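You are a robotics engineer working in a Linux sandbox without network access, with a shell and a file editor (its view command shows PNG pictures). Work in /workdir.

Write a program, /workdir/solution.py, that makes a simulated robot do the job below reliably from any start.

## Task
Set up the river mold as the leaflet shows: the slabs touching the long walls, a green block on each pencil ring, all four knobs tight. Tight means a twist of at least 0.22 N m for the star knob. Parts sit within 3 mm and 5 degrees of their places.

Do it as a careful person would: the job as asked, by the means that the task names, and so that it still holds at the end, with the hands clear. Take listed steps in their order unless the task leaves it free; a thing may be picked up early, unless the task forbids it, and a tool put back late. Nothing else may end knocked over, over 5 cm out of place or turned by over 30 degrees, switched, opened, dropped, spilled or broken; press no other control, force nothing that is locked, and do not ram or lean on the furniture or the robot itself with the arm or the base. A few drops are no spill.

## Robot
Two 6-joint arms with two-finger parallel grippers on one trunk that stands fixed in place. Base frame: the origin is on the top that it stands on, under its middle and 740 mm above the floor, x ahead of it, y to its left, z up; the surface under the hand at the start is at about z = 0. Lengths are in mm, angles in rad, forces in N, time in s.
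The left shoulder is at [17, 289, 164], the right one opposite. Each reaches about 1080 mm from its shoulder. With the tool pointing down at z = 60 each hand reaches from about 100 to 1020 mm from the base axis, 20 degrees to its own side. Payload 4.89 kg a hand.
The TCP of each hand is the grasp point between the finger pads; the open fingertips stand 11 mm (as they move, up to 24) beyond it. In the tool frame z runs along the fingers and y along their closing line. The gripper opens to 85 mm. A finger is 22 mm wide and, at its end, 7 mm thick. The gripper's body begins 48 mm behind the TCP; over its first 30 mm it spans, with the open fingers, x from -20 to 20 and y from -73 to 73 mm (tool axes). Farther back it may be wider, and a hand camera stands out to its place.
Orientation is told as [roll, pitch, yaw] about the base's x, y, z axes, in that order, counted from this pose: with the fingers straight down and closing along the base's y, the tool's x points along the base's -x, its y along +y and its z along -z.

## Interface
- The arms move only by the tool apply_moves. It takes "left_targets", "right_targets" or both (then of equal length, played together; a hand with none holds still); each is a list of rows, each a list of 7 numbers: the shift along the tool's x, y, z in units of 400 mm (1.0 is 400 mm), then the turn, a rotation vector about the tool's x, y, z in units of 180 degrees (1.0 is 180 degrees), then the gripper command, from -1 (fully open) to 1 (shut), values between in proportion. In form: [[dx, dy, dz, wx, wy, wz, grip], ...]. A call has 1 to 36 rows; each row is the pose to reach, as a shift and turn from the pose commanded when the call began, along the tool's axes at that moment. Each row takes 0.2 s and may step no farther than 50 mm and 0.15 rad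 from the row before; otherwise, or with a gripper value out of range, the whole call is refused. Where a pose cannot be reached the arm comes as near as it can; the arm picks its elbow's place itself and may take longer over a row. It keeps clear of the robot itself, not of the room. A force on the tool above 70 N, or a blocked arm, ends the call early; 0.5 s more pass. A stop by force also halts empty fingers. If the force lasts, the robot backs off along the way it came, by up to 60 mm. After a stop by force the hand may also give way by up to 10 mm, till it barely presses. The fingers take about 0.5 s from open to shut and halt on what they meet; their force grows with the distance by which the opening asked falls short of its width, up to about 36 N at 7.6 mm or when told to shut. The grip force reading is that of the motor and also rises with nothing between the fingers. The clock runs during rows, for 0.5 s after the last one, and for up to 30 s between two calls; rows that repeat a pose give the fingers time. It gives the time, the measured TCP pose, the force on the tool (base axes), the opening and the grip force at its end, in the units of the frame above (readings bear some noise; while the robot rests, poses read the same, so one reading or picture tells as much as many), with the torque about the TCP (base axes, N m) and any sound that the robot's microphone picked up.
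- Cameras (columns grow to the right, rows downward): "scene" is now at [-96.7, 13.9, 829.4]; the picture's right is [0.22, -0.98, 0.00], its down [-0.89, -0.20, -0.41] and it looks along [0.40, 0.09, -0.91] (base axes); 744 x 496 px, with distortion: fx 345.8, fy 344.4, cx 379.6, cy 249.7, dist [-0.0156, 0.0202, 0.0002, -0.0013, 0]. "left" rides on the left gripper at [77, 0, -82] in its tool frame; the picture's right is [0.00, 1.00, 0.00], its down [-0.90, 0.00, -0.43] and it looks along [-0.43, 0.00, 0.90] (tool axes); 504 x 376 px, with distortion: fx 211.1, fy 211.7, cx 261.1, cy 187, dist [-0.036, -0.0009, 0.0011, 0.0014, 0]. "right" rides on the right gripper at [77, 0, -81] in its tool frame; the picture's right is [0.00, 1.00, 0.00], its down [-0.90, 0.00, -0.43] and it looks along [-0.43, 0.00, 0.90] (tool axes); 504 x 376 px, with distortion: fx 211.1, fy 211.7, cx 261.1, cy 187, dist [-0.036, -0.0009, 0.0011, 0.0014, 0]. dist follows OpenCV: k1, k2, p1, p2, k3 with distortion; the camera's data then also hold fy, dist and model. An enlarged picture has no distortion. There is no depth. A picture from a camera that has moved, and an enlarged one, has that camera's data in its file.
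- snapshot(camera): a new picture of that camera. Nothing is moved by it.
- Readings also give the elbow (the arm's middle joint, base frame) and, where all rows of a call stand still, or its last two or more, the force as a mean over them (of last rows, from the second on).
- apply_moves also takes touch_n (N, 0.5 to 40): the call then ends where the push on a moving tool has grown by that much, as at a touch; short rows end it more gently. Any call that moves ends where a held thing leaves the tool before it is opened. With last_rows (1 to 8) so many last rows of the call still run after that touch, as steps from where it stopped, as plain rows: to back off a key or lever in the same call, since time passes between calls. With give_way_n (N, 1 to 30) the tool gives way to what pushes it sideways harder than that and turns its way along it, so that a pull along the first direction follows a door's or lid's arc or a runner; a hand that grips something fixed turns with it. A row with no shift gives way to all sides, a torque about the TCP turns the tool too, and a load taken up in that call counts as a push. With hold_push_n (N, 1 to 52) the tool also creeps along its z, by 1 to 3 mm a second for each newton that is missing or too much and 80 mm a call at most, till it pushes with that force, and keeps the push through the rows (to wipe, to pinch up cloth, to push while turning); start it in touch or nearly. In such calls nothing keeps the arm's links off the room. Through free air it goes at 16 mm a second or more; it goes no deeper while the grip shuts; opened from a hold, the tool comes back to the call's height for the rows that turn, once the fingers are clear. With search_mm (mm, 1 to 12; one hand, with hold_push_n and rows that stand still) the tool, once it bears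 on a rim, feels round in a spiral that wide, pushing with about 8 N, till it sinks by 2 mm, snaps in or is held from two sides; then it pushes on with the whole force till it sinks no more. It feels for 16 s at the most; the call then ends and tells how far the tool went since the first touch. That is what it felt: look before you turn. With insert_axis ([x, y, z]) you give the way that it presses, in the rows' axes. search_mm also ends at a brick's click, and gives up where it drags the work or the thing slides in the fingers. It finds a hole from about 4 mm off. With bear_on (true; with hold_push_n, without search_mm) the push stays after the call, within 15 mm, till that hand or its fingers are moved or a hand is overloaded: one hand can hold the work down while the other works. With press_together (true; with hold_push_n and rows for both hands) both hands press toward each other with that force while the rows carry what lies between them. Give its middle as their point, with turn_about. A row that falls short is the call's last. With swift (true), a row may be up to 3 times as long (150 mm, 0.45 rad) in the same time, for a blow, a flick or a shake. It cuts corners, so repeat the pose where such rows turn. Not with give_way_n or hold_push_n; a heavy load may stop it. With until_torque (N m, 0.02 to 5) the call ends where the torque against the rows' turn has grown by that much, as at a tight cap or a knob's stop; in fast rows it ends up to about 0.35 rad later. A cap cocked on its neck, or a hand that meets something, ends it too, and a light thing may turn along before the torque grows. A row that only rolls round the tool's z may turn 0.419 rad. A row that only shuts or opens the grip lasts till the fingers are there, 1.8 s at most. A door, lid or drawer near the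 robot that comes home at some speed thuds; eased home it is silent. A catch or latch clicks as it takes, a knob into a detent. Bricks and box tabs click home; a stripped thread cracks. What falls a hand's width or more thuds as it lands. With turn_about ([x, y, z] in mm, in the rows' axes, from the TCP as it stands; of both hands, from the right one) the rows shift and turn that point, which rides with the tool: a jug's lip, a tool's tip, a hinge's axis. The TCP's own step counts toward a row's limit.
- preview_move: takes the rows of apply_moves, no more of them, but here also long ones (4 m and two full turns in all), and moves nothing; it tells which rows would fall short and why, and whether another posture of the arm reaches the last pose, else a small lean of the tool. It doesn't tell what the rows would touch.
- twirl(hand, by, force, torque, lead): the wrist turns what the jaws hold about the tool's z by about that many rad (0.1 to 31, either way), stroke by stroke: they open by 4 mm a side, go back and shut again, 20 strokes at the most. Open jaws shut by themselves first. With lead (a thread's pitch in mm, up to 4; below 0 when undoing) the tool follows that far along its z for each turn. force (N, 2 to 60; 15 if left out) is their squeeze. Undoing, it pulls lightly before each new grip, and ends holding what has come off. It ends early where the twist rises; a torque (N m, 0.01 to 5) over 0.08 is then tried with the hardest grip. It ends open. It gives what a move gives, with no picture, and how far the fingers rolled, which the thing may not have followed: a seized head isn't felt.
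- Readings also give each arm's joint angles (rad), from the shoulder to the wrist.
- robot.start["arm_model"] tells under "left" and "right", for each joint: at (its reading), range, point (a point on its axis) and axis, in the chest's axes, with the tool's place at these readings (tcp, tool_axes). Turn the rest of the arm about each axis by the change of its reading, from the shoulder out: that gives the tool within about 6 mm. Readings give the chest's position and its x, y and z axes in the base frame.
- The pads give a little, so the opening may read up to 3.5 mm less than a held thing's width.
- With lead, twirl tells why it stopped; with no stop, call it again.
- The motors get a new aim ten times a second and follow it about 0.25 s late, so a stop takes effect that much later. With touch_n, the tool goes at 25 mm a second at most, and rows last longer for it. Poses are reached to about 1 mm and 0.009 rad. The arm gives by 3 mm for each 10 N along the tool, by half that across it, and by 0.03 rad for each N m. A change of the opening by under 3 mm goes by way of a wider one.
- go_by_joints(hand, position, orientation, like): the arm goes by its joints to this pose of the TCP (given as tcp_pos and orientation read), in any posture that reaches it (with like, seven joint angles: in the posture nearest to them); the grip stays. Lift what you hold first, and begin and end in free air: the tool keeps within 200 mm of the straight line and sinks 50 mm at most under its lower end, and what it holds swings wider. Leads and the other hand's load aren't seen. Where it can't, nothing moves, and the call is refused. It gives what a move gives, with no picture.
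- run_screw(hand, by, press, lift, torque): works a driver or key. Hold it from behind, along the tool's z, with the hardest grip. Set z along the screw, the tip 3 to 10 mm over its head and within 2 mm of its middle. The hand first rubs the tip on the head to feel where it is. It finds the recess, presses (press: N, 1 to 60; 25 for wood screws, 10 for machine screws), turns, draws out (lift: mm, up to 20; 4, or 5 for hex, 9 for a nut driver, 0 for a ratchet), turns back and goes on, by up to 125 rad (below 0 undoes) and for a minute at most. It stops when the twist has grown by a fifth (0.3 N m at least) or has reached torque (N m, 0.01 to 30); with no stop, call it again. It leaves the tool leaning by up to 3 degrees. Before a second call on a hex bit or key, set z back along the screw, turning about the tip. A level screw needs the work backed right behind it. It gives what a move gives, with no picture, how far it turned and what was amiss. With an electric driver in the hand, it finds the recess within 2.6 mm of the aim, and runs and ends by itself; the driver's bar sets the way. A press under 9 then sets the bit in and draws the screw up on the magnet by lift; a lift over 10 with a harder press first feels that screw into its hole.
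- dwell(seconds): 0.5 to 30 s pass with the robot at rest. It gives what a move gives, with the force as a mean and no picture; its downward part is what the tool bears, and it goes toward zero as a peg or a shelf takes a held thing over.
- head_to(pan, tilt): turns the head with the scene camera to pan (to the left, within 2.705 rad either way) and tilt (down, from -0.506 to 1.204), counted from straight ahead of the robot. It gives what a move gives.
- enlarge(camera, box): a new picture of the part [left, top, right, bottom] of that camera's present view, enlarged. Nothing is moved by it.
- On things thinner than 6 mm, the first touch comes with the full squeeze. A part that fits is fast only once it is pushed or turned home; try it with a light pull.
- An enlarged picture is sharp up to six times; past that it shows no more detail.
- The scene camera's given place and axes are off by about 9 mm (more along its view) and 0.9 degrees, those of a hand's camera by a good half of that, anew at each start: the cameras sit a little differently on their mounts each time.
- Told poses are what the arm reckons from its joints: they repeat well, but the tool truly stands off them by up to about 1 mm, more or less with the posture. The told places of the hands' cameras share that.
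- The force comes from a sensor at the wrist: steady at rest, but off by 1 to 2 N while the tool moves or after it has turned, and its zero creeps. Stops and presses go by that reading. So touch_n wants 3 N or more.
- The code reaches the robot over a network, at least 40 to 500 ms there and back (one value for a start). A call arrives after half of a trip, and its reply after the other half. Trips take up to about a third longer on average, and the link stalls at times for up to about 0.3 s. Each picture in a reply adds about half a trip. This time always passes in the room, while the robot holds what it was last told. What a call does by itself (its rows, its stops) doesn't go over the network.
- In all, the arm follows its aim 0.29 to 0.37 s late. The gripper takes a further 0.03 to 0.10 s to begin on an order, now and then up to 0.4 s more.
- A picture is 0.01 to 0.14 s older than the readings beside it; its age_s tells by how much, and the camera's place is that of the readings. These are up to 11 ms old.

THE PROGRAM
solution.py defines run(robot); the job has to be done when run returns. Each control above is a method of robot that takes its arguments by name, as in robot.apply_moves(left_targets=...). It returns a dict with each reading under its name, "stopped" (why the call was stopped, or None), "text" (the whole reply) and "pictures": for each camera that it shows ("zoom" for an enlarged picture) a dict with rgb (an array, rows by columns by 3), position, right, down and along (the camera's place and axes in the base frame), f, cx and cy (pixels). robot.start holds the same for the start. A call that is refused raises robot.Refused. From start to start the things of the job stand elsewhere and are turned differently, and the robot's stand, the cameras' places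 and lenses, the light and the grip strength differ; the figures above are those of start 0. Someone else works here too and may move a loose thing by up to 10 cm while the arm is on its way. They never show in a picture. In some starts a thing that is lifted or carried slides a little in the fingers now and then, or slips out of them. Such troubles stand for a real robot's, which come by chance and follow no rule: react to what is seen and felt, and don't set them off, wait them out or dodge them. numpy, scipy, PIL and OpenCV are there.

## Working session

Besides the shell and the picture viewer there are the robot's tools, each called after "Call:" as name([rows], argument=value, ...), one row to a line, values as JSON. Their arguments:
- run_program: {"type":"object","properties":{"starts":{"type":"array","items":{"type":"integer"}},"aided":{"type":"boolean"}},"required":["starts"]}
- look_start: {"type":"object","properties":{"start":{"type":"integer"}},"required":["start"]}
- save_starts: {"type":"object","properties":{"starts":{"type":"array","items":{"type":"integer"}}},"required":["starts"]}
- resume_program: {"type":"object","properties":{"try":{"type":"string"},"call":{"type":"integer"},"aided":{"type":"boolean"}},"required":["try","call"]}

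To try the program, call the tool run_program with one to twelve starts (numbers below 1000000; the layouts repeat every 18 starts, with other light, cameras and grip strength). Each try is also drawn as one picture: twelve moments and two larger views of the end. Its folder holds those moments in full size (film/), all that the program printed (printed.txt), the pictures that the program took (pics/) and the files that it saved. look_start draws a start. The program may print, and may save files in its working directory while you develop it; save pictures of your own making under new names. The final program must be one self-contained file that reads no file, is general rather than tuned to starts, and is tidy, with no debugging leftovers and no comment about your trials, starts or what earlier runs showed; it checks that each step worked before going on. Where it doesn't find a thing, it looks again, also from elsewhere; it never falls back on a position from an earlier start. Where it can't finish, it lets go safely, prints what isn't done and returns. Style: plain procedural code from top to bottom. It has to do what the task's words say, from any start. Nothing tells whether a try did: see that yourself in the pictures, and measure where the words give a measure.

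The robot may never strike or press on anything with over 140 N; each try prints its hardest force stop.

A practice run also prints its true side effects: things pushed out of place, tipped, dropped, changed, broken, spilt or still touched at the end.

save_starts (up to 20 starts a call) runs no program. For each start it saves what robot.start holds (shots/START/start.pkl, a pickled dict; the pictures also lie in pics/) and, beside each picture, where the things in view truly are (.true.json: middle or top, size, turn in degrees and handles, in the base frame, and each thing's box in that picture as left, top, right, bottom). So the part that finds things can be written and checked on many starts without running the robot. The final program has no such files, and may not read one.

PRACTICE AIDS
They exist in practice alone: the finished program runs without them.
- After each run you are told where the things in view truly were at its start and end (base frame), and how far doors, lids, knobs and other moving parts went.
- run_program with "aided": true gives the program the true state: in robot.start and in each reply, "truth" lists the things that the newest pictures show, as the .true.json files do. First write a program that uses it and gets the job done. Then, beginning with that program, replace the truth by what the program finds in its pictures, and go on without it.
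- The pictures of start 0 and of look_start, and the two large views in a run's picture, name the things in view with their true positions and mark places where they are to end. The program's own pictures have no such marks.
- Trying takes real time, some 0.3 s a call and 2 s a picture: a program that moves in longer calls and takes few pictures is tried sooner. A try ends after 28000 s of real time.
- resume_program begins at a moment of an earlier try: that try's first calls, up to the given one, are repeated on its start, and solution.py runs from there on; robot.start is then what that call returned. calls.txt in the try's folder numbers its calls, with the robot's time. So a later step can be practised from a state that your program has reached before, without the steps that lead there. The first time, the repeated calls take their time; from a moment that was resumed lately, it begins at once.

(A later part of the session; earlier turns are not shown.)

```bash
cd /workdir && cat src/a_base.py src/b_motion.py
```

```text
"""Sets up the river mold: long walls, short walls, slabs, blocks, clamp bars and star knobs.

Lengths are in mm and angles in rad. A pose is (x, y, z, roll, pitch, yaw). A hand's frame has
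z up along the wrist, y along the closing line and the camera towards -x. A part's frame has its
origin in the middle of its underside and x along its length.
"""
import re
from collections import Counter
from itertools import chain, product
from types import SimpleNamespace

import cv2
import numpy as np
from numpy.linalg import inv, norm
from scipy import ndimage
from scipy.interpolate import CubicSpline
from scipy.spatial import KDTree
from scipy.spatial.transform import Rotation

job = SimpleNamespace()  # all that is known about the robot and the bench; filled by begin()


class Trouble(Exception):
    """A step did not work."""


def works(action, *arguments):
    """Tells whether an action went through. A setback is only reported."""
    try:
        action(*arguments)
    except (Trouble, job.robot.Refused) as trouble:
        print(f"Setback: {trouble}")
        return False
    return True


# ---------------------------------------------------------------- geometry

def frame(pose):
    pose = np.asarray(pose, float)
    matrix = np.zeros(pose.shape[:-1] + (4, 4))
    matrix[..., :3, :3] = Rotation.from_euler("xyz", pose[..., 3:]).as_matrix()
    matrix[..., :3, 3] = pose[..., :3]
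    matrix[..., 3, 3] = 1
    return matrix


def pose_of(matrix):
    return np.concatenate([matrix[..., :3, 3], Rotation.from_matrix(matrix[..., :3, :3]).as_euler("xyz")], -1)


def shift(x=0.0, y=0.0, z=0.0, roll=0.0, pitch=0.0, yaw=0.0):
    return frame(np.stack(np.broadcast_arrays(x, y, z, roll, pitch, yaw), -1))


def raised(pose, by):
    return pose + np.array([0, 0, by, 0, 0, 0])


def transform(matrix, points):
    return np.asarray(points, float) @ np.swapaxes(matrix[..., :3, :3], -1, -2) + matrix[..., None, :3, 3]


def apart(first, second):
    return norm(first[:3, 3] - second[:3, 3])


def wrap(angle, period=2 * np.pi):
    return (angle + period / 2) % period - period / 2


def at_height(points, z):
    return np.c_[points, np.full(len(points), float(z))]


def grid(*axes):
    return np.stack(np.meshgrid(*axes, indexing="ij"), -1).reshape(-1, len(axes)).astype(float)


def rectangle(length, width):
    return np.array([(-1, -1), (1, -1), (1, 1), (-1, 1)]) * (length / 2, width / 2)


def circle(radius, centre=(0, 0), corners=56):
    angles = np.arange(corners) * 2 * np.pi / corners
    return np.c_[radius * np.cos(angles), radius * np.sin(angles)] + centre


def along_outline(outline, count):
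    """Evenly spaced points of an anticlockwise outline, and its outward normals there."""
    sides = np.roll(outline, -1, 0) - outline
    lengths = norm(sides, axis=1)
    ends = np.cumsum(lengths)
    way = (np.arange(count) + 0.5) * ends[-1] / count
    k = np.searchsorted(ends, way)
    ahead = sides[k] / lengths[k, None]
    return outline[k] + ahead * (way - ends[k] + lengths[k])[:, None], ahead[:, ::-1] * (1, -1)


# ---------------------------------------------------------------- the kit

PLATE_TOP, WALL_TOP, BAR_TOP, STUD_TOP = 18.0, 62.0, 76.0, 93.5
THREAD_START = 83.0  # the height of a knob that is only set on its stud
PITCH = 1.25
TWIST = 0.35  # N m; well over the 0.22 that counts as tight
SLAB_PUSH = 19.0  # a slab is set down this far from its wall, which leaves room for a finger
STUDS = grid([-70, 70], [-85, 85])
GROOVE_X = 136.0
RINGS = [(-70, 9.5), (70, 9.5)]
LIVE_EDGE = CubicSpline(np.linspace(-128, 128, 21), [
    -13.0, -14.0, -17.2, -21.7, -26.7, -30.4, -31.7, -30.5, -27.3, -23.0, -19.0,
    -16.3, -15.3, -15.3, -15.9, -16.7, -17.7, -19.1, -21.3, -24.3, -27.2])
LOBE = 2 * np.pi / 7
MIXES = {"light": (1, 0, 0), "white": (1, 0, -0.6), "wood": (1, 0, -1), "green": (-0.3, 1, -0.7),
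         "black": (0, 0, -1)}  # the mix of red, green and blue in which each material stands out


def marking(outline, z, count, mix, look, up=1):
    """An edge on a flat face. Outwards the colour mix 'falls', 'rises' or 'changes', or it is a 'line'."""
    points, normals = along_outline(outline, count)
    outward, faces = at_height(normals, 0), np.tile([[(0, 0, up), (0, 0, 0)]], (count, 1, 1))
    return SimpleNamespace(points=at_height(points, z), along=np.cross((0, 0, 1), outward), outward=outward,
                           faces=faces, mix=MIXES[mix], look=look, cores=())


def prism(outline, low, high, count, chamfer=1.0):
    """A prism's edges, each with its points, its directions and the two faces that meet in it."""
    points, normals = along_outline(outline, count)
    side = at_height(normals, 0)
    along, edges = np.cross((0, 0, 1), side), []
    for z, up in ((low, -1), (high, 1)):
        cap = at_height(0 * points, up)
        edges.append((at_height(points, z - up * chamfer), along, side, side + cap))
        edges.append((at_height(points - chamfer * normals, z), along, side + cap, cap))
    side = np.cross(at_height(np.roll(outline, -1, 0) - outline, 0), (0, 0, 1))
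    side /= norm(side, axis=1)[:, None]
    for z in np.arange(low + 3, high - 2, 4):
        edges.append((at_height(outline, z), at_height(0 * outline, 1), side, np.roll(side, 1, 0)))
    return edges


def solid(edges, mix, cores):
    """An edge is part of the silhouette where just one of its two faces is towards the camera and
    the line of sight misses the cores, which are discs (radius, z) inside the body."""
    points, along, first, second = map(np.vstack, zip(*edges))
    return SimpleNamespace(points=points, along=along, outward=first + second, faces=np.stack([first, second], 1),
                           mix=MIXES[mix], look="falls", cores=cores)


def make_kit():
    """The shapes. period is the turn after which one looks the same. It is best gripped across its
    width at x = waist, with the fingertips bite below its top, and it sinks into its place by depth.
    lies are its frames on the bench: upright, on either side and, where that differs, upside down."""
    def kind(name, outline, height, colour, period, markings=(), edges=(), cores=(), waist=0, bite=0, depth=0):
        length = np.ptp(outline[:, 0])
        edges = edges or prism(outline, 0, height, 200 if length > 100 else 70)
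        rim = np.vstack([outline, along_outline(outline, int(length / 4))[0]])
        body = np.vstack([at_height(rim, 0), at_height(rim, height)])
        tip = np.array([0, 1, -1, 2][:4 if name in ("slab", "knob") else 3]) * np.pi / 2
        lies = (shift(roll=tip) if length > 100 else shift(pitch=tip) @ shift(yaw=-tip / 7)) @ shift(z=-height / 2)
        return name, SimpleNamespace(
            name=name, outline=outline, length=length, height=height, colour=colour, period=period,
            edges=[solid(edges, colour, cores), *markings], body=body, middle=shift(z=height / 2),
            lies=shift(z=-transform(lies, body)[..., 2].min(1)) @ lies,
            round=length < 100, waist=waist, bite=bite, depth=depth)

    def holes(x, height, look):
        return [marking(circle(4.5, (side * x, 0)), z, 24, "light", look, up)
                for side in (-1, 1) for z, up in ((1, -1), (height - 1, 1))]

    groove = np.array([(-6.5, -10), (-6.5, -5), (6.5, -5), (6.5, -10)])
    wall = np.vstack([(-150, -10), groove - (GROOVE_X, 0), groove + (GROOVE_X, 0), rectangle(300, 20)[1:]])
    xs = np.linspace(-129, 129, 44)
    slab = np.vstack([np.c_[xs, LIVE_EDGE(xs)], (129, 31.5), (-129, 31.5)])
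    star = circle(17.1 + 1.9 * np.cos(np.arange(42) * np.pi / 3), corners=42) @ [(0, 1), (-1, 0)]
    rings = [marking(circle(16.8, ring), 20, 40, "light", "line") for ring in RINGS]
    brass = [marking(circle(6.2), 19, 40, "wood", "falls")]
    cores = [(9.5, 0), (10, 3.5), (14, 8), (14.5, 11.5), (14.5, 15), (14, 18.5)]
    plate = rectangle(327.5, 218)
    return dict([
        kind("plate", plate, PLATE_TOP, "light", np.pi, edges=prism(plate, PLATE_TOP, PLATE_TOP, 200, 0)),
        kind("long wall", wall, 44, "white", np.pi, holes(70, 44, "rises"), bite=20, depth=76),
        kind("short wall", rectangle(159, 12), 44, "white", np.pi, bite=20, depth=44),
        kind("slab", slab, 20, "wood", 2 * np.pi, rings, prism(slab, 0, 20, 200, 0), waist=28, bite=14, depth=44),
        kind("bar", rectangle(208, 26), 14, "wood", np.pi, holes(85, 14, "changes"), bite=11, depth=32),
        kind("block", circle(15), 24, "green", 0, bite=18, depth=24),
        kind("knob", star, 19, "black", LOBE, brass, prism(star, 7.5, 19, 70) + prism(circle(11), 0, 8, 40), cores,
             bite=15, depth=11)])


KIT = make_kit()
COUNTS = {"long wall": 2, "short wall": 2, "slab": 2, "block": 4, "bar": 2, "knob": 4}  # leaflet's order
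BENCH = (788, 1192)
SHEET = rectangle(297, 420) + (148.5, 0)  # the leaflet, from the middle of its foot
SHEET_PITCH = -1.10


# ---------------------------------------------------------------- the robot's shape and free space

HANDS = ("left", "right")
OTHER = {"left": "right", "right": "left"}
PARK = {"left": np.array([400.0, 480, 300, 0, 0, 0]), "right": np.array([480.0, -320, 300, 0, 0, 0])}
MAST = [((0, 0, 0), (0, 0, 40), 55), ((-90, 0, 88), (52, 0, 88), 34), ((0, 0, 100), (-150, 0, 830), 30),
        ((-110, -40, 850), (-110, 40, 850), 60)]  # capsules: two ends and a radius
SAG = 10.0  # room left under a load, in case it slides in the fingers


def finger_reach(gap):
    """How far the fingertips stand beyond the TCP at this opening."""
    return np.sqrt(57.15 ** 2 - (gap / 2 - 5.5) ** 2) - 33.2


def gripper_boxes(gap):
    """The fingers, the gripper's body and, last, the camera: opposite corners in the hand's frame."""
    tip, half = -finger_reach(gap), gap / 2
    finger = np.array([((-11, half, tip), (11, half + 7, tip + 6)),
                       ((-11, half, tip + 6), (11, half + 13, tip + 41)),
                       ((-14, half, tip + 42), (14, half + 31, tip + 56)),
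                       ((-19, 0.8 * half, tip + 44), (19, half + 14, 52)),
                       ((-10, half + 20, 42), (10, 50 + 0.55 * half, 60)),
                       ((-10, 40, 60), (10, 63 + 0.25 * half, 96))])
    body = [((-16, -30, 50), (16, 30, 78)), ((-36, -38, 85), (56, 38, 125)), ((-104, -15, 78), (-62, 15, 120))]
    return np.vstack([finger, finger * (1, -1, 1), body])


def gripper_points(gap):
    """Points all over the gripper, the closer together the nearer to the fingertips."""
    return np.vstack([grid(*[np.linspace(a, b, int(np.ceil(abs(b - a) / max(7, 8 + low[2] / 12))) + 1)
                             for a, b in zip(low, high)]) for low, high in gripper_boxes(gap)])


def arm_links(hand, poses):
    """The arm's links as capsules from its foot outwards, and whether its joints allow each pose."""
    side, base, hands = (1 if hand == "left" else -1), job.base[hand], frame(poses)
    up = hands[:, :3, 2]
    wrist = hands[:, :3, 3] + 242 * up
    away = norm((wrist - base)[:, :2], axis=1)
    heading = np.arctan2(*(wrist - base).T[1::-1]) + side * np.arcsin(134 / np.maximum(away, 134))
    ahead = np.c_[np.cos(heading), np.sin(heading), 0 * heading]
    inward = side * np.cross(ahead, (0, 0, 1))
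    link = side * np.cross(up, inward)
    bent = norm(link, axis=1)
    link /= np.maximum(bent, 1e-6)[:, None]
    knuckle = wrist - 100 * link
    out, high = ((knuckle - base) * ahead).sum(1), knuckle[:, 2] - base[2]
    span = np.hypot(out, high)
    lean = np.arctan2(out, high) - np.arccos(np.clip((425 ** 2 + span ** 2 - 392 ** 2) / (850 * span), -1, 1))
    elbow = base + 425 * (np.sin(lean)[:, None] * ahead + np.outer(np.cos(lean), (0, 0, 1)))
    twist = np.arccos(np.clip((link * hands[:, :3, 0]).sum(1), -1, 1))
    allowed = ((away > 170) & (wrist[:, 0] > base[0] + 20) & (span > 135) & (span < 800)
               & (twist < 2.95) & (bent > 0.4) & (abs(lean) < 1.5))
    base = base + 0 * wrist
    return [(base * (1, 1, 0), base, 70), (base, base + 150 * inward, 64),
            (base + 138 * inward, elbow + 138 * inward, 54), (elbow + 170 * inward, elbow, 64),
            (elbow + 7 * inward, knuckle - 127 * inward, 42), (knuckle - 140 * inward, knuckle, 44),
            (knuckle - 15 * link, wrist, 44), (wrist + 15 * up, wrist - 110 * up, 42)], allowed


def spheres(capsules, count):
    centres = np.concatenate([np.linspace(np.atleast_2d(a), np.atleast_2d(b), count, axis=1)
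                              for a, b, _ in capsules], axis=1)
    return centres, np.repeat([radius for _, _, radius in capsules], count)


def gap_to_capsules(points, radii, capsules):
    gaps = []
    for a, b, radius in capsules:
        offset, axis = points - np.atleast_2d(a)[:, None], np.atleast_2d(np.subtract(b, a))[:, None]
        part = np.clip((offset * axis).sum(2) / (axis * axis).sum(2), 0, 1)
        gaps.append((norm(offset - part[..., None] * axis, axis=2) - radii).min(1) - radius)
    return np.min(gaps, axis=0)


def gap_to_room(points, radii):
    """A wall stands close behind the bench, and a door with its spring gear close to its right."""
    (near, right), (far, _) = job.bench
    x, y = points[..., 0], points[..., 1]
    gear = np.hypot(np.maximum(abs(x - near - 195) - 95, 0), np.maximum(y - right + 15, 0))
    return (np.min([far - x, y - right + 150, gear], axis=0) - radii).min(1)


def gap_to_edge(points):
    """How far inside the bench's edges all the points are."""
    return np.minimum(points[..., :2] - job.bench[0], job.bench[1] - points[..., :2]).min((-1, -2))


def gap_to_leaflet(points, radii):
    x, y, z = np.moveaxis(transform(inv(job.leaflet), points), -1, 0)
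    front = x * np.sin(SHEET_PITCH) + z * np.cos(SHEET_PITCH)
    return (np.max([front, -x, abs(y) - 210, z - 268], axis=0) - radii).min(1)


def gap_to_surroundings(points):
    """How far the points are from the bench's edges, the leaflet and the robot's feet."""
    feet = [(base * (1, 1, 0), base, 90) for base in job.base.values()] + [((0, 0, 0), (-60, 0, 0), 55)]
    return np.min([gap_to_edge(points), gap_to_leaflet(points, 0), gap_to_capsules(points, 0, feet)], axis=0)


def obstacles(without=None):
    """For each height of things on the bench, a map of the distance to them (1 mm cells)."""
    solids = [transform(job.plate, at_height(circle(4, stud), STUD_TOP)) for stud in STUDS]
    for part in [Part(KIT["plate"], job.plate)] + [part for part in job.loose + job.placed if part is not without]:
        if upright(part):
            solids.append(transform(part.frame, at_height(part.kind.outline, part.kind.height)))
        else:
            points = transform(part.frame, part.kind.body)
            solids.append(at_height(cv2.convexHull(np.float32(points[:, :2]))[:, 0], points[:, 2].max()))
    maps, size = {}, np.int32(job.bench[1] - job.bench[0])[::-1]
    for top in solids:
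        free = maps.setdefault(round(top[:, 2].mean()), np.ones(size, np.uint8))
        cv2.fillPoly(free, [np.int32((top[:, :2] - job.bench[0]) * 16)], 0, shift=4)
    return {top: cv2.distanceTransform(free, cv2.DIST_L2, 5) for top, free in maps.items()}


def gap_to_things(points, maps):
    column, row = np.moveaxis(np.int32(np.clip(points[..., :2] + 0.5, job.bench[0], job.bench[1] - 1.5)
                                       - job.bench[0]), -1, 0)
    return np.min([np.hypot(distance[row, column], np.maximum(points[..., 2] - top, 0)).min(1)
                   for top, distance in maps.items()], axis=0)


def gaps_round(hand, poses, gap, maps, grip, other):
    """The free room round arm, gripper and load at each pose: to the robot itself, with its other
    hand at the pose other, to the room, and to the things on the bench."""
    links, allowed = arm_links(hand, poses)
    rest = MAST + [(a, b, radius + 15) for a, b, radius in arm_links(OTHER[hand], other[None])[0]]
    rest.append((*transform(frame(other), [(0, 0, 40), (-20, 0, 80)]), 100))
    centres, radii = spheres(links[1:], 7)
    wrist = centres[:, 28:]
    gaps = np.min([(gap_to_capsules(centres, radii, rest) - 8, gap_to_capsules(wrist, 44, links[:3]) - 26),
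                   (gap_to_room(centres, radii), gap_to_leaflet(centres, radii) - 10),
                   (gap_to_things(wrist, maps) - 55, wrist[..., 2].min(1) - 75)], axis=1)
    gaps[0, ~allowed] = -100
    for bump in job.bumps[hand]:
        gaps[1] = np.minimum(gaps[1], unlike(poses, bump) - 60)
    k = np.flatnonzero(gaps.min(0) > -30)
    body = gripper_points(gap)
    if grip:
        load = transform(inv(grip.frame), grip.part.kind.body)
        body = np.vstack([body, load, load - (0, 0, SAG)])
    if len(k):
        points = transform(frame(poses[k]), body)
        own = [(a[k], b[k], radius + 17) for a, b, radius in links[:5]]
        gaps[:, k] = np.minimum(gaps[:, k], [
            gap_to_capsules(points[:, ::3], 5, rest + own),
            np.minimum(gap_to_room(points, 0), gap_to_leaflet(points, 4)),
            gap_to_things(points, maps) * (points[..., 2].min(1) > 1.5)])
    return gaps


def clearance(hand, poses, gap, maps, grip=None):
    """The free room at each pose with the other hand parked; 0 or less where it can't be taken."""
    return gaps_round(hand, np.atleast_2d(poses), gap, maps, grip, PARK[OTHER[hand]]).min(0)


# ---------------------------------------------------------------- moving

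TOOL = shift(pitch=np.pi)  # the tool's axes in the hand's frame


def measured(hand):
    return np.r_[job.reply[hand + "_tcp_pos"] - job.bias[hand], job.reply[hand + "_orientation"]]


def opening(hand):
    return job.reply[hand + "_grip_width"]


def holds(hand):
    return opening(hand) > job.grip[hand].width - 5


def difference(start, goal):
    step = np.subtract(goal, start)
    return np.concatenate([step[..., :3], wrap(step[..., 3:])], -1)


def unlike(poses, pose):
    return norm(difference(poses, pose) * (1, 1, 1, 200, 200, 80), axis=1)


def line(corners, step=42.0):
    """Rows from the first pose through the others, each turning the shorter way."""
    path = []
    for start, way in zip(corners, difference(corners[:-1], corners[1:])):
        count = int(np.ceil(max(norm(way[:3]), 300 * abs(way[3:]).sum(), 1) / step))
        path += list(np.linspace(start, start + way, count + 1)[1:])
    return path


def rows_for(hand, path):
    steps = inv(frame(job.aim[hand]) @ TOOL) @ frame(path) @ TOOL
    grip = np.clip(1 - (job.gap[hand] - 0.5) / 42.4, -1, 1)
    turns = Rotation.from_matrix(steps[:, :3, :3]).as_rotvec() / np.pi
    return np.c_[steps[:, :3, 3] / 400, turns, np.full(len(path), grip)].tolist()


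def arrived(hand):
    miss = difference(job.aim[hand], measured(hand))
    return norm(miss[:3]) < 5 and norm(miss[3:]) < 0.06


def play(hand, path, **options):
    """Takes the hand through these poses. Tells whether it got to the last without a stop."""
    while path:
        turned = np.cumsum(abs(difference([job.aim[hand]] + path[:-1], path))[:, 3:].sum(1))
        count = min(36, int((turned < 3.0).sum()))
        now, path = path[:count], path[count:]
        job.reply = job.robot.apply_moves(**{hand + "_targets": rows_for(hand, now)}, **options)
        job.aim[hand], job.stopped = now[-1].copy(), job.reply["stopped"]
        if not job.stopped and not arrived(hand):
            job.reply = job.robot.dwell(seconds=1)
        if job.stopped or not arrived(hand):
            job.aim[hand] = measured(hand)
            return False
    return True


def straight(hand, *goals, step=42.0, rest=0, **options):
    path = line([job.aim[hand], *goals], step)
    return play(hand, path + path[-1:] * rest, **options)


def set_gap(hand, gap):
    job.gap[hand] = gap
    play(hand, [job.aim[hand]] * 3)


def lower(hand, pose, force, beyond=8):
    """Goes down towards the pose until something bears the hand; tells how far above the pose that is."""
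    straight(hand, raised(pose, -beyond), step=5, touch_n=force)
    if job.grip[hand] and not holds(hand):
        raise Trouble(f"the {job.grip[hand].part.kind.name} slipped out of the fingers")
    return job.aim[hand][2] - pose[2]


def find_route(start, goal, free):
    """The corners of a way that is free: a direct or level one, else one grown at random from both ends."""
    way = difference(start, goal)
    if free([start, goal]):
        return [start, goal]
    for turn in (way[5], way[5] - np.copysign(2 * np.pi, way[5])):
        for height in max(start[2], goal[2]) + np.array([0, 30, 70, 130]):
            middle = [start + np.r_[way[:5], turn] / 2] if turn != way[5] else []
            corners = [start] + [raised(pose, height - pose[2]) for pose in [start] + middle + [goal]] + [goal]
            if free(corners):
                return corners
    chance, trees = job.chance, ([[start]], [[goal]])

    def nearest(tree, pose):
        return tree[np.argmin(unlike([path[-1] for path in tree], pose))]

    for k in range(1200):
        wish = chance.uniform((150, -300, 80, 0, -0.6, -np.pi), (550, 450, 320, 0, 0.6, np.pi))
        path = nearest(trees[k % 2], wish)
        via = path[-1] + difference(path[-1], wish) * chance.uniform(0, 0.6, 6) * chance.uniform(0.2, 1)
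        if free([path[-1], via]):
            trees[k % 2].append(path + [via])
            other = nearest(trees[1 - k % 2], via)
            if free([via, other[-1]]):
                rest, corners = (path + [via] + other[::-1])[::1 - 2 * (k % 2)][1:], [start]
                while rest:
                    last = next((i for i in range(len(rest) - 1, 0, -1) if free([corners[-1], rest[i]])), 0)
                    corners, rest = corners + [rest[last]], rest[last + 1:]
                return corners
    return None


def travel(hand, goal, gap=None):
    """Moves through free air to the goal, clear of all that is known, and comes to rest there."""
    grip, maps, other = job.grip[hand], obstacles(), job.aim[OTHER[hand]]
    wide = grip.width if grip else max(job.gap[hand], gap or 0)
    ends = np.array([job.aim[hand], goal])
    at_ends = gaps_round(hand, ends, wide, maps, grip, other)

    def roomy(poses):
        """Near its ends the way need be no wider than they are."""
        needed = (at_ends[:, :, None] - 2 + 0.1 * norm((poses - ends[:, None])[..., :2], axis=2)).min(1)
        needed = np.clip(needed, [[-25], [-25], [0.5]], [[margin], [margin], [8]])
        return (gaps_round(hand, poses, wide, maps, grip, other) > needed).all()

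    def free(corners):
        fine = np.array(line(corners, 14))
        return arm_links(hand, fine)[1].all() and roomy(fine[::-5]) and roomy(fine)

    for margin in (8, 1):
        corners = at_ends[:, 1].min() > -2 and find_route(job.aim[hand], goal, free)
        if corners:
            break
    else:
        raise Trouble(f"no way for the {hand} hand to {np.round(goal[:3])}")
    job.gap[hand] = job.gap[hand] if gap is None else gap
    path = sum((line([a, b]) + [b] for a, b in zip(corners, corners[1:]) if norm(b - a) > 1e-6), []) + [goal] * 2
    if play(hand, path):
        return
    reason = job.stopped or "out of reach"
    if not grip or holds(hand):
        job.bumps[hand].append(job.aim[hand])
        straight(hand, ([corners[0]] * 3 + path)[np.argmin(unlike(path, job.aim[hand]))], step=15)
    raise Trouble(f"the {hand} hand stopped on its way: {reason}")


def park(hand):
    if norm((job.aim[hand] - PARK[hand])[:3]) > 5:
        travel(hand, PARK[hand])
```

```bash
cd /workdir && cat src/c_vision.py
```

```text
# ---------------------------------------------------------------- pictures

MOUNT = np.array([[0, 0.90259, 0.43051, -76.9], [1, 0, 0, 0], [0, 0.43051, -0.90259, 82], [0, 0, 0, 1]])


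def camera_frame(shot):
    return shot.told @ frame(job.fix[shot.camera])


def to_pixels(shot, points_in_camera):
    depth = np.maximum(points_in_camera[..., 2:], 1.0)
    return points_in_camera[..., :2] / depth * shot.f + shot.centre


def project(shot, points):
    return to_pixels(shot, transform(inv(camera_frame(shot)), points))


def sample(image, pixels):
    """The nearest pixels' values; beyond the picture, those of its border."""
    return image[np.int32(np.clip(pixels[..., 1] + 0.5, 0, image.shape[0] - 1)),
                 np.int32(np.clip(pixels[..., 0] + 0.5, 0, image.shape[1] - 1))]


def robot_mask(shot):
    """Where the robot itself fills the picture."""
    capsules = MAST[:3] + [link for hand in HANDS for link in arm_links(hand, job.aim[hand][None])[0]]
    centres, radii = spheres(capsules + [(base, base + (0, 0, 40), 70) for base in job.base.values()], 16)
    centres = transform(inv(camera_frame(shot)), centres[0])
    rows, columns = shot.rgb.shape[:2]
    rays = at_height((grid(np.arange(1.5, rows, 4), np.arange(1.5, columns, 4))[:, ::-1] - shot.centre) / shot.f, 1)
    tangent = np.sqrt(np.maximum(norm(centres, axis=1) ** 2 - (radii + 10) ** 2, 1))
    hits = np.float32(rays / norm(rays, axis=1)[:, None]) @ np.float32(centres / tangent[:, None]).T
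    hidden = np.uint8(hits.max(1) > 1).reshape(len(np.arange(1.5, rows, 4)), -1)
    hidden = cv2.resize(cv2.morphologyEx(hidden, cv2.MORPH_CLOSE, np.ones((3, 3))), (columns, rows)) > 0
    for hand in HANDS:
        for box in gripper_boxes(opening(hand))[:-2 if hand == shot.camera else None]:
            hidden |= silhouette(shot, transform(frame(job.aim[hand]), grid(*box.T)), int(shot.f / 60))
    return hidden


def look(camera, at=None, zoom=1.0):
    """A picture without distortion; with at, enlarged about that point."""
    if at is None:
        picture = job.robot.snapshot(camera=camera)["pictures"][camera]
    else:
        lens = job.lens[camera]
        size = np.array(lens["rgb"].shape[1::-1])
        x, y, z = transform(inv(frame(job.aim[camera]) @ MOUNT @ frame(job.fix[camera])), [at])[0]
        middle = np.clip(np.array([x, y]) / z * lens["f"] + (lens["cx"], lens["cy"]),
                         size / zoom / 2, size - size / zoom / 2)
        box = np.r_[middle - size / zoom / 2, middle + size / zoom / 2]
        picture = job.robot.enlarge(camera=camera, box=[int(v) for v in box])["pictures"]["zoom"]
    told = np.eye(4)
    told[:3, :3] = Rotation.from_matrix(np.c_[picture["right"], picture["down"], picture["along"]]).as_matrix()
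    told[:3, 3] = picture["position"]
    f, border = picture["f"], 24
    lens = np.array([[f, 0, picture["cx"]], [0, picture.get("fy", f), picture["cy"]], [0, 0, 1]])
    ideal = np.array([[f, 0, picture["cx"] + border], [0, f, picture["cy"] + border], [0, 0, 1]])
    rows, columns = picture["rgb"].shape[:2]
    u, v = cv2.initUndistortRectifyMap(lens, np.array(picture.get("dist", [0] * 5), float), None, ideal,
                                       (columns + 2 * border, rows + 2 * border), cv2.CV_32F)
    rgb = cv2.remap(np.float32(picture["rgb"]), u, v, cv2.INTER_CUBIC, borderMode=cv2.BORDER_REPLICATE)
    job.pictures += 1
    shot = SimpleNamespace(camera=camera, rgb=np.maximum(rgb, 0), f=f, centre=ideal[:2, 2], told=told,
                           number=job.pictures, mixes={}, colours={})
    if camera in HANDS:  # the camera's place tells the hand's pose more finely than the readings do
        job.aim[camera] = pose_of(told @ inv(MOUNT))
        job.bias[camera] += 0.3 * (measured(camera) - job.aim[camera])[:3]
    shot.seen = (u > 1) & (u < columns - 2) & (v > 1) & (v < rows - 2) & ~robot_mask(shot)
    return shot


def colours(shot):
    """How much each pixel looks like each material (0 to 1), judged against the bench's blue."""
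    def ramp(value, low, high):
        return np.clip((value - low) / (high - low), 0, 1)

    if shot.colours:
        return shot.colours
    logs = np.log(cv2.GaussianBlur(shot.rgb, (0, 0), 0.8) + 8)
    if shot.camera not in job.blue:
        pixels = project(shot, at_height(grid(*np.linspace(*job.bench, 60).T), 0))
        values = sample(logs, pixels)[sample(shot.seen, pixels)]
        warmth = values[:, 0] - values[:, 2]
        job.blue[shot.camera] = np.median(values[warmth < np.percentile(warmth, 15) + 0.08], axis=0)
    red, green, blue = np.moveaxis(logs - job.blue[shot.camera], -1, 0)
    warm, leafy = red - blue, ramp(green - (red + blue) / 2, 0.2, 0.35)
    bench = np.float32(ramp(warm, 0.17, 0.09) * ramp(red, -1.4, -1.1) * ramp(red, 0.5, 0.35) * (1 - leafy))
    weight = bench * shot.seen + np.float32(1e-3)
    light = red - cv2.blur(np.float32(red) * bench * shot.seen, (121, 121)) / cv2.blur(weight, (121, 121))
    pale = (1 - bench) * (0.7 * ramp(light, -1.2, -0.8) + 0.3 * ramp(light, -0.3, 0.2))
    dark = np.maximum(1 - bench, ramp(light, -0.3, -0.5)) * ramp(light, 0.3, 0.0)
    shot.colours.update(bench=bench, green=leafy, wood=ramp(warm, 0.44, 0.58) * (1 - leafy),
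                        white=ramp(warm, 0.58, 0.44) * (1 - leafy) * pale,
                        black=ramp(warm, 0.70, 0.56) * (1 - leafy) * dark,
                        light=ramp(warm, 0.62, 0.5) * (1 - bench) * ramp(red, 0.0, 0.3))
    return shot.colours


def silhouette(shot, points, grow=2):
    mask = np.zeros(shot.rgb.shape[:2], np.uint8)
    points = transform(inv(camera_frame(shot)), points)
    pixels = to_pixels(shot, points[points[:, 2] > 10])
    if len(pixels) > 2:
        hull = cv2.convexHull(np.int32(np.round(pixels)))
        cv2.fillConvexPoly(mask, hull, 1)
        cv2.polylines(mask, [hull], True, 1, 2 * grow)
    return mask > 0


def shadow_of(shot, things, grow=2):
    """The pixels that these things cover."""
    mask = np.zeros(shot.seen.shape, bool)
    for thing in things:
        mask |= silhouette(shot, transform(thing.frame, thing.kind.body), grow)
    return mask


def without(shot, hidden):
    return SimpleNamespace(**{**vars(shot), "seen": shot.seen & ~hidden})


# ---------------------------------------------------------------- finding shapes in pictures

def edge_in_picture(shot, feature, in_camera):
    """The points of an edge that face the camera, their pixels, outward normals and pixels per mm."""
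    sight = inv(in_camera)[:3, 3] - feature.points
    facing = (sight[:, None] * feature.faces).sum(2) > 0
    shown = np.flatnonzero(facing[:, 0] != facing[:, 1])
    for radius, z in feature.cores:
        points, ray = feature.points[shown], sight[shown]
        shown = shown[norm((points * ray[:, 2:] + ray * (z - points[:, 2:]))[:, :2], axis=1) > radius * abs(ray[:, 2])]
    points = feature.points[shown]
    pixels, ahead, outward = (to_pixels(shot, transform(in_camera, points + step))
                              for step in (0, feature.along[shown], feature.outward[shown]))
    normals = (ahead - pixels)[:, ::-1] * (1, -1)
    normals /= np.maximum(norm(normals, axis=1), 1e-9)[:, None]
    normals *= np.sign(((outward - pixels) * normals).sum(1))[:, None]
    return points, pixels, normals, shot.f / np.maximum(transform(in_camera, points)[:, 2:], 40)


def trace_edge(shot, feature, in_camera, reach):
    """Looks for an edge within reach (mm) of where it is expected. Gives the model's points that
    are in view, the pixels found for them, the edge's normals there and which were clear."""
    points, pixels, normals, scale = edge_in_picture(shot, feature, in_camera)
    keep = sample(shot.seen, pixels + 2 * normals) & sample(shot.seen, pixels - 2 * normals)
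    points, pixels, normals, wide = points[keep], pixels[keep], normals[keep], np.clip(reach * scale[keep], 1.5, 60)
    if not keep.any():
        return points, pixels, normals, np.zeros(0, bool)
    steps = np.arange(-wide.max() - 3, wide.max() + 3, 0.5)
    across = pixels[:, None] + steps[:, None] * normals[:, None]
    if feature.mix not in shot.mixes:
        shot.mixes[feature.mix] = cv2.GaussianBlur(shot.rgb @ np.float32(feature.mix), (0, 0), 0.7)
    profile = ndimage.map_coordinates(shot.mixes[feature.mix], [across[..., 1], across[..., 0]],
                                      order=1, mode="nearest")
    slope = 2 * ndimage.gaussian_filter1d(profile, 1.3, axis=1, order=1)
    answer = {"falls": -slope, "rises": slope, "changes": abs(slope),
              "line": -6 * ndimage.gaussian_filter1d(slope, 1.5, axis=1, order=1)}[feature.look]
    peaks = (answer >= np.roll(answer, 1, 1)) & (answer > np.roll(answer, -1, 1)) & (abs(steps) < wide)
    peaks &= sample(shot.seen, across)
    best = np.argmax(answer * peaks * (1 - 0.5 * (steps / wide) ** 2), axis=1)
    rows = np.arange(len(best))
    before, top, after = (answer[rows, (best + k) % len(steps)] for k in (-1, 0, 1))
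    offset = steps[best] + 0.25 * np.clip((after - before) / np.maximum(2 * top - before - after, 1e-6), -1, 1)
    return points, pixels + offset[:, None] * normals, normals, peaks[rows, best] & (top > 1.5)


def fit_edges(shots, edges, in_camera, spread, reaches):
    """Finds the numbers x, each about 0 +- spread, at which in_camera(x, shot) lays the edges onto
    the pictures. Gives x and the share of the edges in view that agree."""
    spread = np.array(spread, float)
    x, unit = np.zeros(len(spread)), np.eye(len(spread))

    def misses(scaled):
        return np.concatenate([((to_pixels(shot, transform(in_camera(scaled * spread, shot), points)) - pixels)
                                * normals).sum(1)[clear] for shot, (points, pixels, normals, clear) in traces])

    for reach in reaches:
        traces = [(shot, [np.concatenate(parts) for parts in zip(*[
            trace_edge(shot, feature, in_camera(x * spread, shot), reach) for feature in edges])]) for shot in shots]
        miss = misses(x)
        if len(miss) < 12:
            return x * spread, 0.0
        slopes = np.array([(misses(x + 1e-3 * step) - miss) / 1e-3 for step in unit])
        for _ in range(6):
            weighted = slopes / (max(0.4, 1.5 * np.percentile(abs(miss), 75)) ** 2 + miss ** 2)
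            x = x - np.linalg.solve(weighted @ slopes.T + 9 * unit, weighted @ miss + 9 * x)
            miss = misses(x)
    allowed = np.concatenate([np.full(trace[3].sum(), max(1.3, shot.f / 250)) for shot, trace in traces])
    return x * spread, (abs(miss) < allowed).sum() / sum(len(trace[3]) for _, trace in traces)


LEVEL = (8, 8, 0.2, 0.001, 0.001, 0.3)  # how far the pose of something that lies flat may be off
ASKEW = (10, 10, 10, 0.3, 0.3, 0.3)  # and of something that leans


def fit_thing(shots, kind, place, spread=LEVEL, reaches=(5, 3, 1.5)):
    """Refines a thing's place by shifting it and turning it about its middle."""
    pivot = shift(*(place @ kind.middle)[:3, 3])
    before, after = {id(shot): inv(camera_frame(shot)) @ pivot for shot in shots}, inv(pivot) @ place
    x, share = fit_edges(shots, kind.edges, lambda x, shot: before[id(shot)] @ frame(x) @ after, spread, reaches)
    return pivot @ frame(x) @ after, share


def search_outline(shot, likeness, feature, places, positions, slack):
    """Shifts each of the places to each of the positions. Gives for each position the place with
    which the colour best fills the silhouette and ends within slack (mm) of it, and a score up to 1."""
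    inside, outside = np.float32(likeness * shot.seen), np.float32(np.where(shot.seen, likeness, 0.3))
    to_camera, centre = inv(camera_frame(shot)), positions.mean(0)
    moves = np.float32((positions - centre) @ to_camera[:3, :3].T)[:, None]
    scores = np.zeros((len(places), len(positions)))
    length, width, _ = np.ptp(feature.points, axis=0)  # the ends of a slender thing get more weight
    for score, place in zip(scores, places):
        in_camera = to_camera @ shift(*centre) @ place
        points, _, normals, scale = edge_in_picture(shot, feature, in_camera)
        weights = np.cumsum(np.where(abs(points[:, 0]) > length / 2 - 1.1, max(length / width / 2, 1), 1))
        some = np.searchsorted(weights, np.linspace(0, weights[-1], 48, endpoint=False))
        points = np.float32(transform(in_camera, points[some]))
        margin = (np.maximum(slack * scale, 1.5) * normals)[some]
        k = np.flatnonzero(sample(inside, to_pixels(shot, moves + points[::6]) - margin[::6]).mean(1) > 0.3)
        pixels = to_pixels(shot, moves[k] + points)
        score[k] = sample(inside, pixels - margin).mean(1) - sample(outside, pixels + margin).mean(1)
    return scores.argmax(0), scores.max(0)


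def best_place(shot, patch, kind, lie=np.eye(4), step=3.0):
    """Where a thing that lies in this way explains a patch of the picture best, and a score."""
    middle = (lie @ kind.middle)[:3, 3]
    cells = at_height(grid(*[np.arange(*span, step) for span in job.bench.T]), 0)
    cells = cells[sample(patch, project(shot, cells + middle))]
    if not len(cells):
        return lie, 0.0
    period = kind.period if abs(lie[2, 2]) > 0.99 else 2 * np.pi
    places = [shift(yaw=yaw) @ lie for yaw in np.arange(0, period + 1e-6, min(14 / kind.length, 0.22))]
    best, scores = search_outline(shot, colours(shot)[kind.colour], kind.edges[0], places, cells, 1.2 * step)
    k = np.argmax(scores)
    return shift(*cells[k]) @ places[best[k]], scores[k]


def judge(shot, kind, place):
    """How much of a thing's silhouette is in view, and how well its colour stops there: all round
    and at both ends (score), or all round and at one end (lenient). An end with no bench behind it passes."""
    points, pixels, normals, scale = edge_in_picture(shot, kind.edges[0], inv(camera_frame(shot)) @ place)
    margin, likeness = (1.2 + 1.5 * scale) * normals, colours(shot)[kind.colour]
    in_view = sample(shot.seen, pixels + margin) & sample(shot.seen, pixels - margin)
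    stops = sample(likeness, pixels - margin) - sample(likeness, pixels + margin) > 0.25
    all_round, ends = stops[in_view].sum() / max(in_view.sum(), 3), []
    for x in (-kind.length / 2, kind.length / 2):
        end, tip = in_view & (kind.round | (abs(points[:, 0] - x) < 1.1)), transform(place, [(x, 0, 0)])
        if gap_to_edge(tip) < 25:
            ends.append(0.7)
        elif end.sum() > 2:
            ends.append(stops[end].mean())
    return SimpleNamespace(in_view=in_view.mean(), ends=len(ends), score=min([all_round] + ends),
                           lenient=min(all_round, max(ends + [0.5] * (2 - len(ends)))))


def find_bench(shot, slack):
    """Finds the blue top from its width and length as far as it is mostly blue."""
    cells = grid(np.arange(-200, 1000, 2.0), np.arange(-800, 1000, 2.0))
    pixels = project(shot, at_height(cells, 0))
    seen = sample(shot.seen, pixels).reshape(600, -1)
    blue = seen & (sample(colours(shot)["bench"], pixels).reshape(600, -1) > 0.5)
    blue = cv2.morphologyEx(np.uint8(blue), cv2.MORPH_OPEN, np.ones((11, 11)))
    xs = np.flatnonzero(blue.sum(1) > 90)
    ys = np.flatnonzero(blue[xs].sum(0) > 30 + 0.3 * seen[xs].sum(0))
    xs = np.flatnonzero(blue[:, ys].sum(1) > 30 + 0.2 * seen[:, ys].sum(1))
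    corners = cells.reshape(600, -1, 2)[xs[[0, -1]], ys[[0, -1]]] if len(xs) else np.zeros((2, 2))
    deeper, wider = corners[1] - corners[0] - BENCH
    if abs(deeper) > slack or not -200 < wider < slack:  # the left arm may hide its left end
        raise Trouble("the bench isn't in full view")
    job.bench = np.minimum(corners[0], job.base["right"][:2] - 80) + [(0, 0), BENCH]  # the arm's foot stands on it


def find_plate(shot):
    job.plate, score = best_place(shot, colours(shot)["light"] > 0.5, KIT["plate"], step=7.0)
    _, share = fit_thing([shot], KIT["plate"], job.plate, (20, 20, 20, 0.02, 0.02, 0.1), (12, 8, 5))
    if score + share < 1.3:
        raise Trouble("the mold's plate isn't in view")


def find_leaflet(shot):
    """The leaflet leans behind the plate, facing the robot."""
    feet = grid(np.arange(job.plate[0, 3] + 100, job.bench[1, 0] - 100, 3),
                np.arange(job.bench[0, 1] + 200, job.bench[1, 1] - 200, 4), [0])
    yaws = np.arange(-0.3, 0.3, 0.02)
    best, scores = search_outline(shot, colours(shot)["light"], marking(SHEET, 0, 48, "light", "falls"),
                                  [shift(pitch=SHEET_PITCH, yaw=yaw) for yaw in yaws], feet, 5)
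    if scores.max() < 0.3:
        raise Trouble("the leaflet isn't in view")
    job.leaflet = shift(*feet[np.argmax(scores)], yaw=yaws[best[np.argmax(scores)]])


def calibrate(hand, height):
    """Sees the plate from four sides, which tells its place and how the camera sits on the hand."""
    park(OTHER[hand])
    shots = []
    side = 1 if hand == "right" else -1
    for x, y, z, yaw in [(-70, 35, 190, -1.4), (-35, -30, 160, 0), (-70, -35, 190, 1.5), (30, 0, 210, 2.9)]:
        travel(hand, np.r_[job.plate[:2, 3] + (x, side * y), z + height, 0, 0, side * yaw], 85)
        shots.append(look(hand))
    plate, _ = max([best_place(shot, shadow_of(shot, [Part(KIT["plate"], job.plate)]), KIT["plate"], step=7.0)
                    for shot in shots], key=lambda found: found[1])

    def in_camera(x, shot):
        return inv(shot.told @ frame(x[:6])) @ plate @ frame(x[6:])

    x, share = fit_edges(shots, KIT["plate"].edges, in_camera,
                         [5, 5, 5, 0.01, 0.01, 0.01, 20, 20, 0.01, 0.001, 0.001, 0.06], (30, 20, 12, 6, 3, 2))
    if share < 0.7:
        raise Trouble(f"the {hand} camera doesn't make out the plate")
    job.fix[hand], job.plate = x[:6], plate @ shift(x[6], x[7], yaw=x[11])
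    job.plate_for[hand] = job.plate


def calibrate_scene(shot, seen):
    """Finds how the head camera sits from where it has seen the plate and where that really is."""
    rays = transform(inv(shot.told), [seen[:3, 3], job.plate[:3, 3]])
    turn = np.r_[0, 0, 0, np.cross(*rays) / norm(rays, axis=1).prod()]
    x, _ = fit_edges([shot], KIT["plate"].edges, lambda x, _: inv(shot.told @ frame(turn + x)) @ job.plate,
                     [6, 6, 15, 0.015, 0.015, 0.025], (20, 12, 6, 4))
    job.fix["scene"] = turn + x
```

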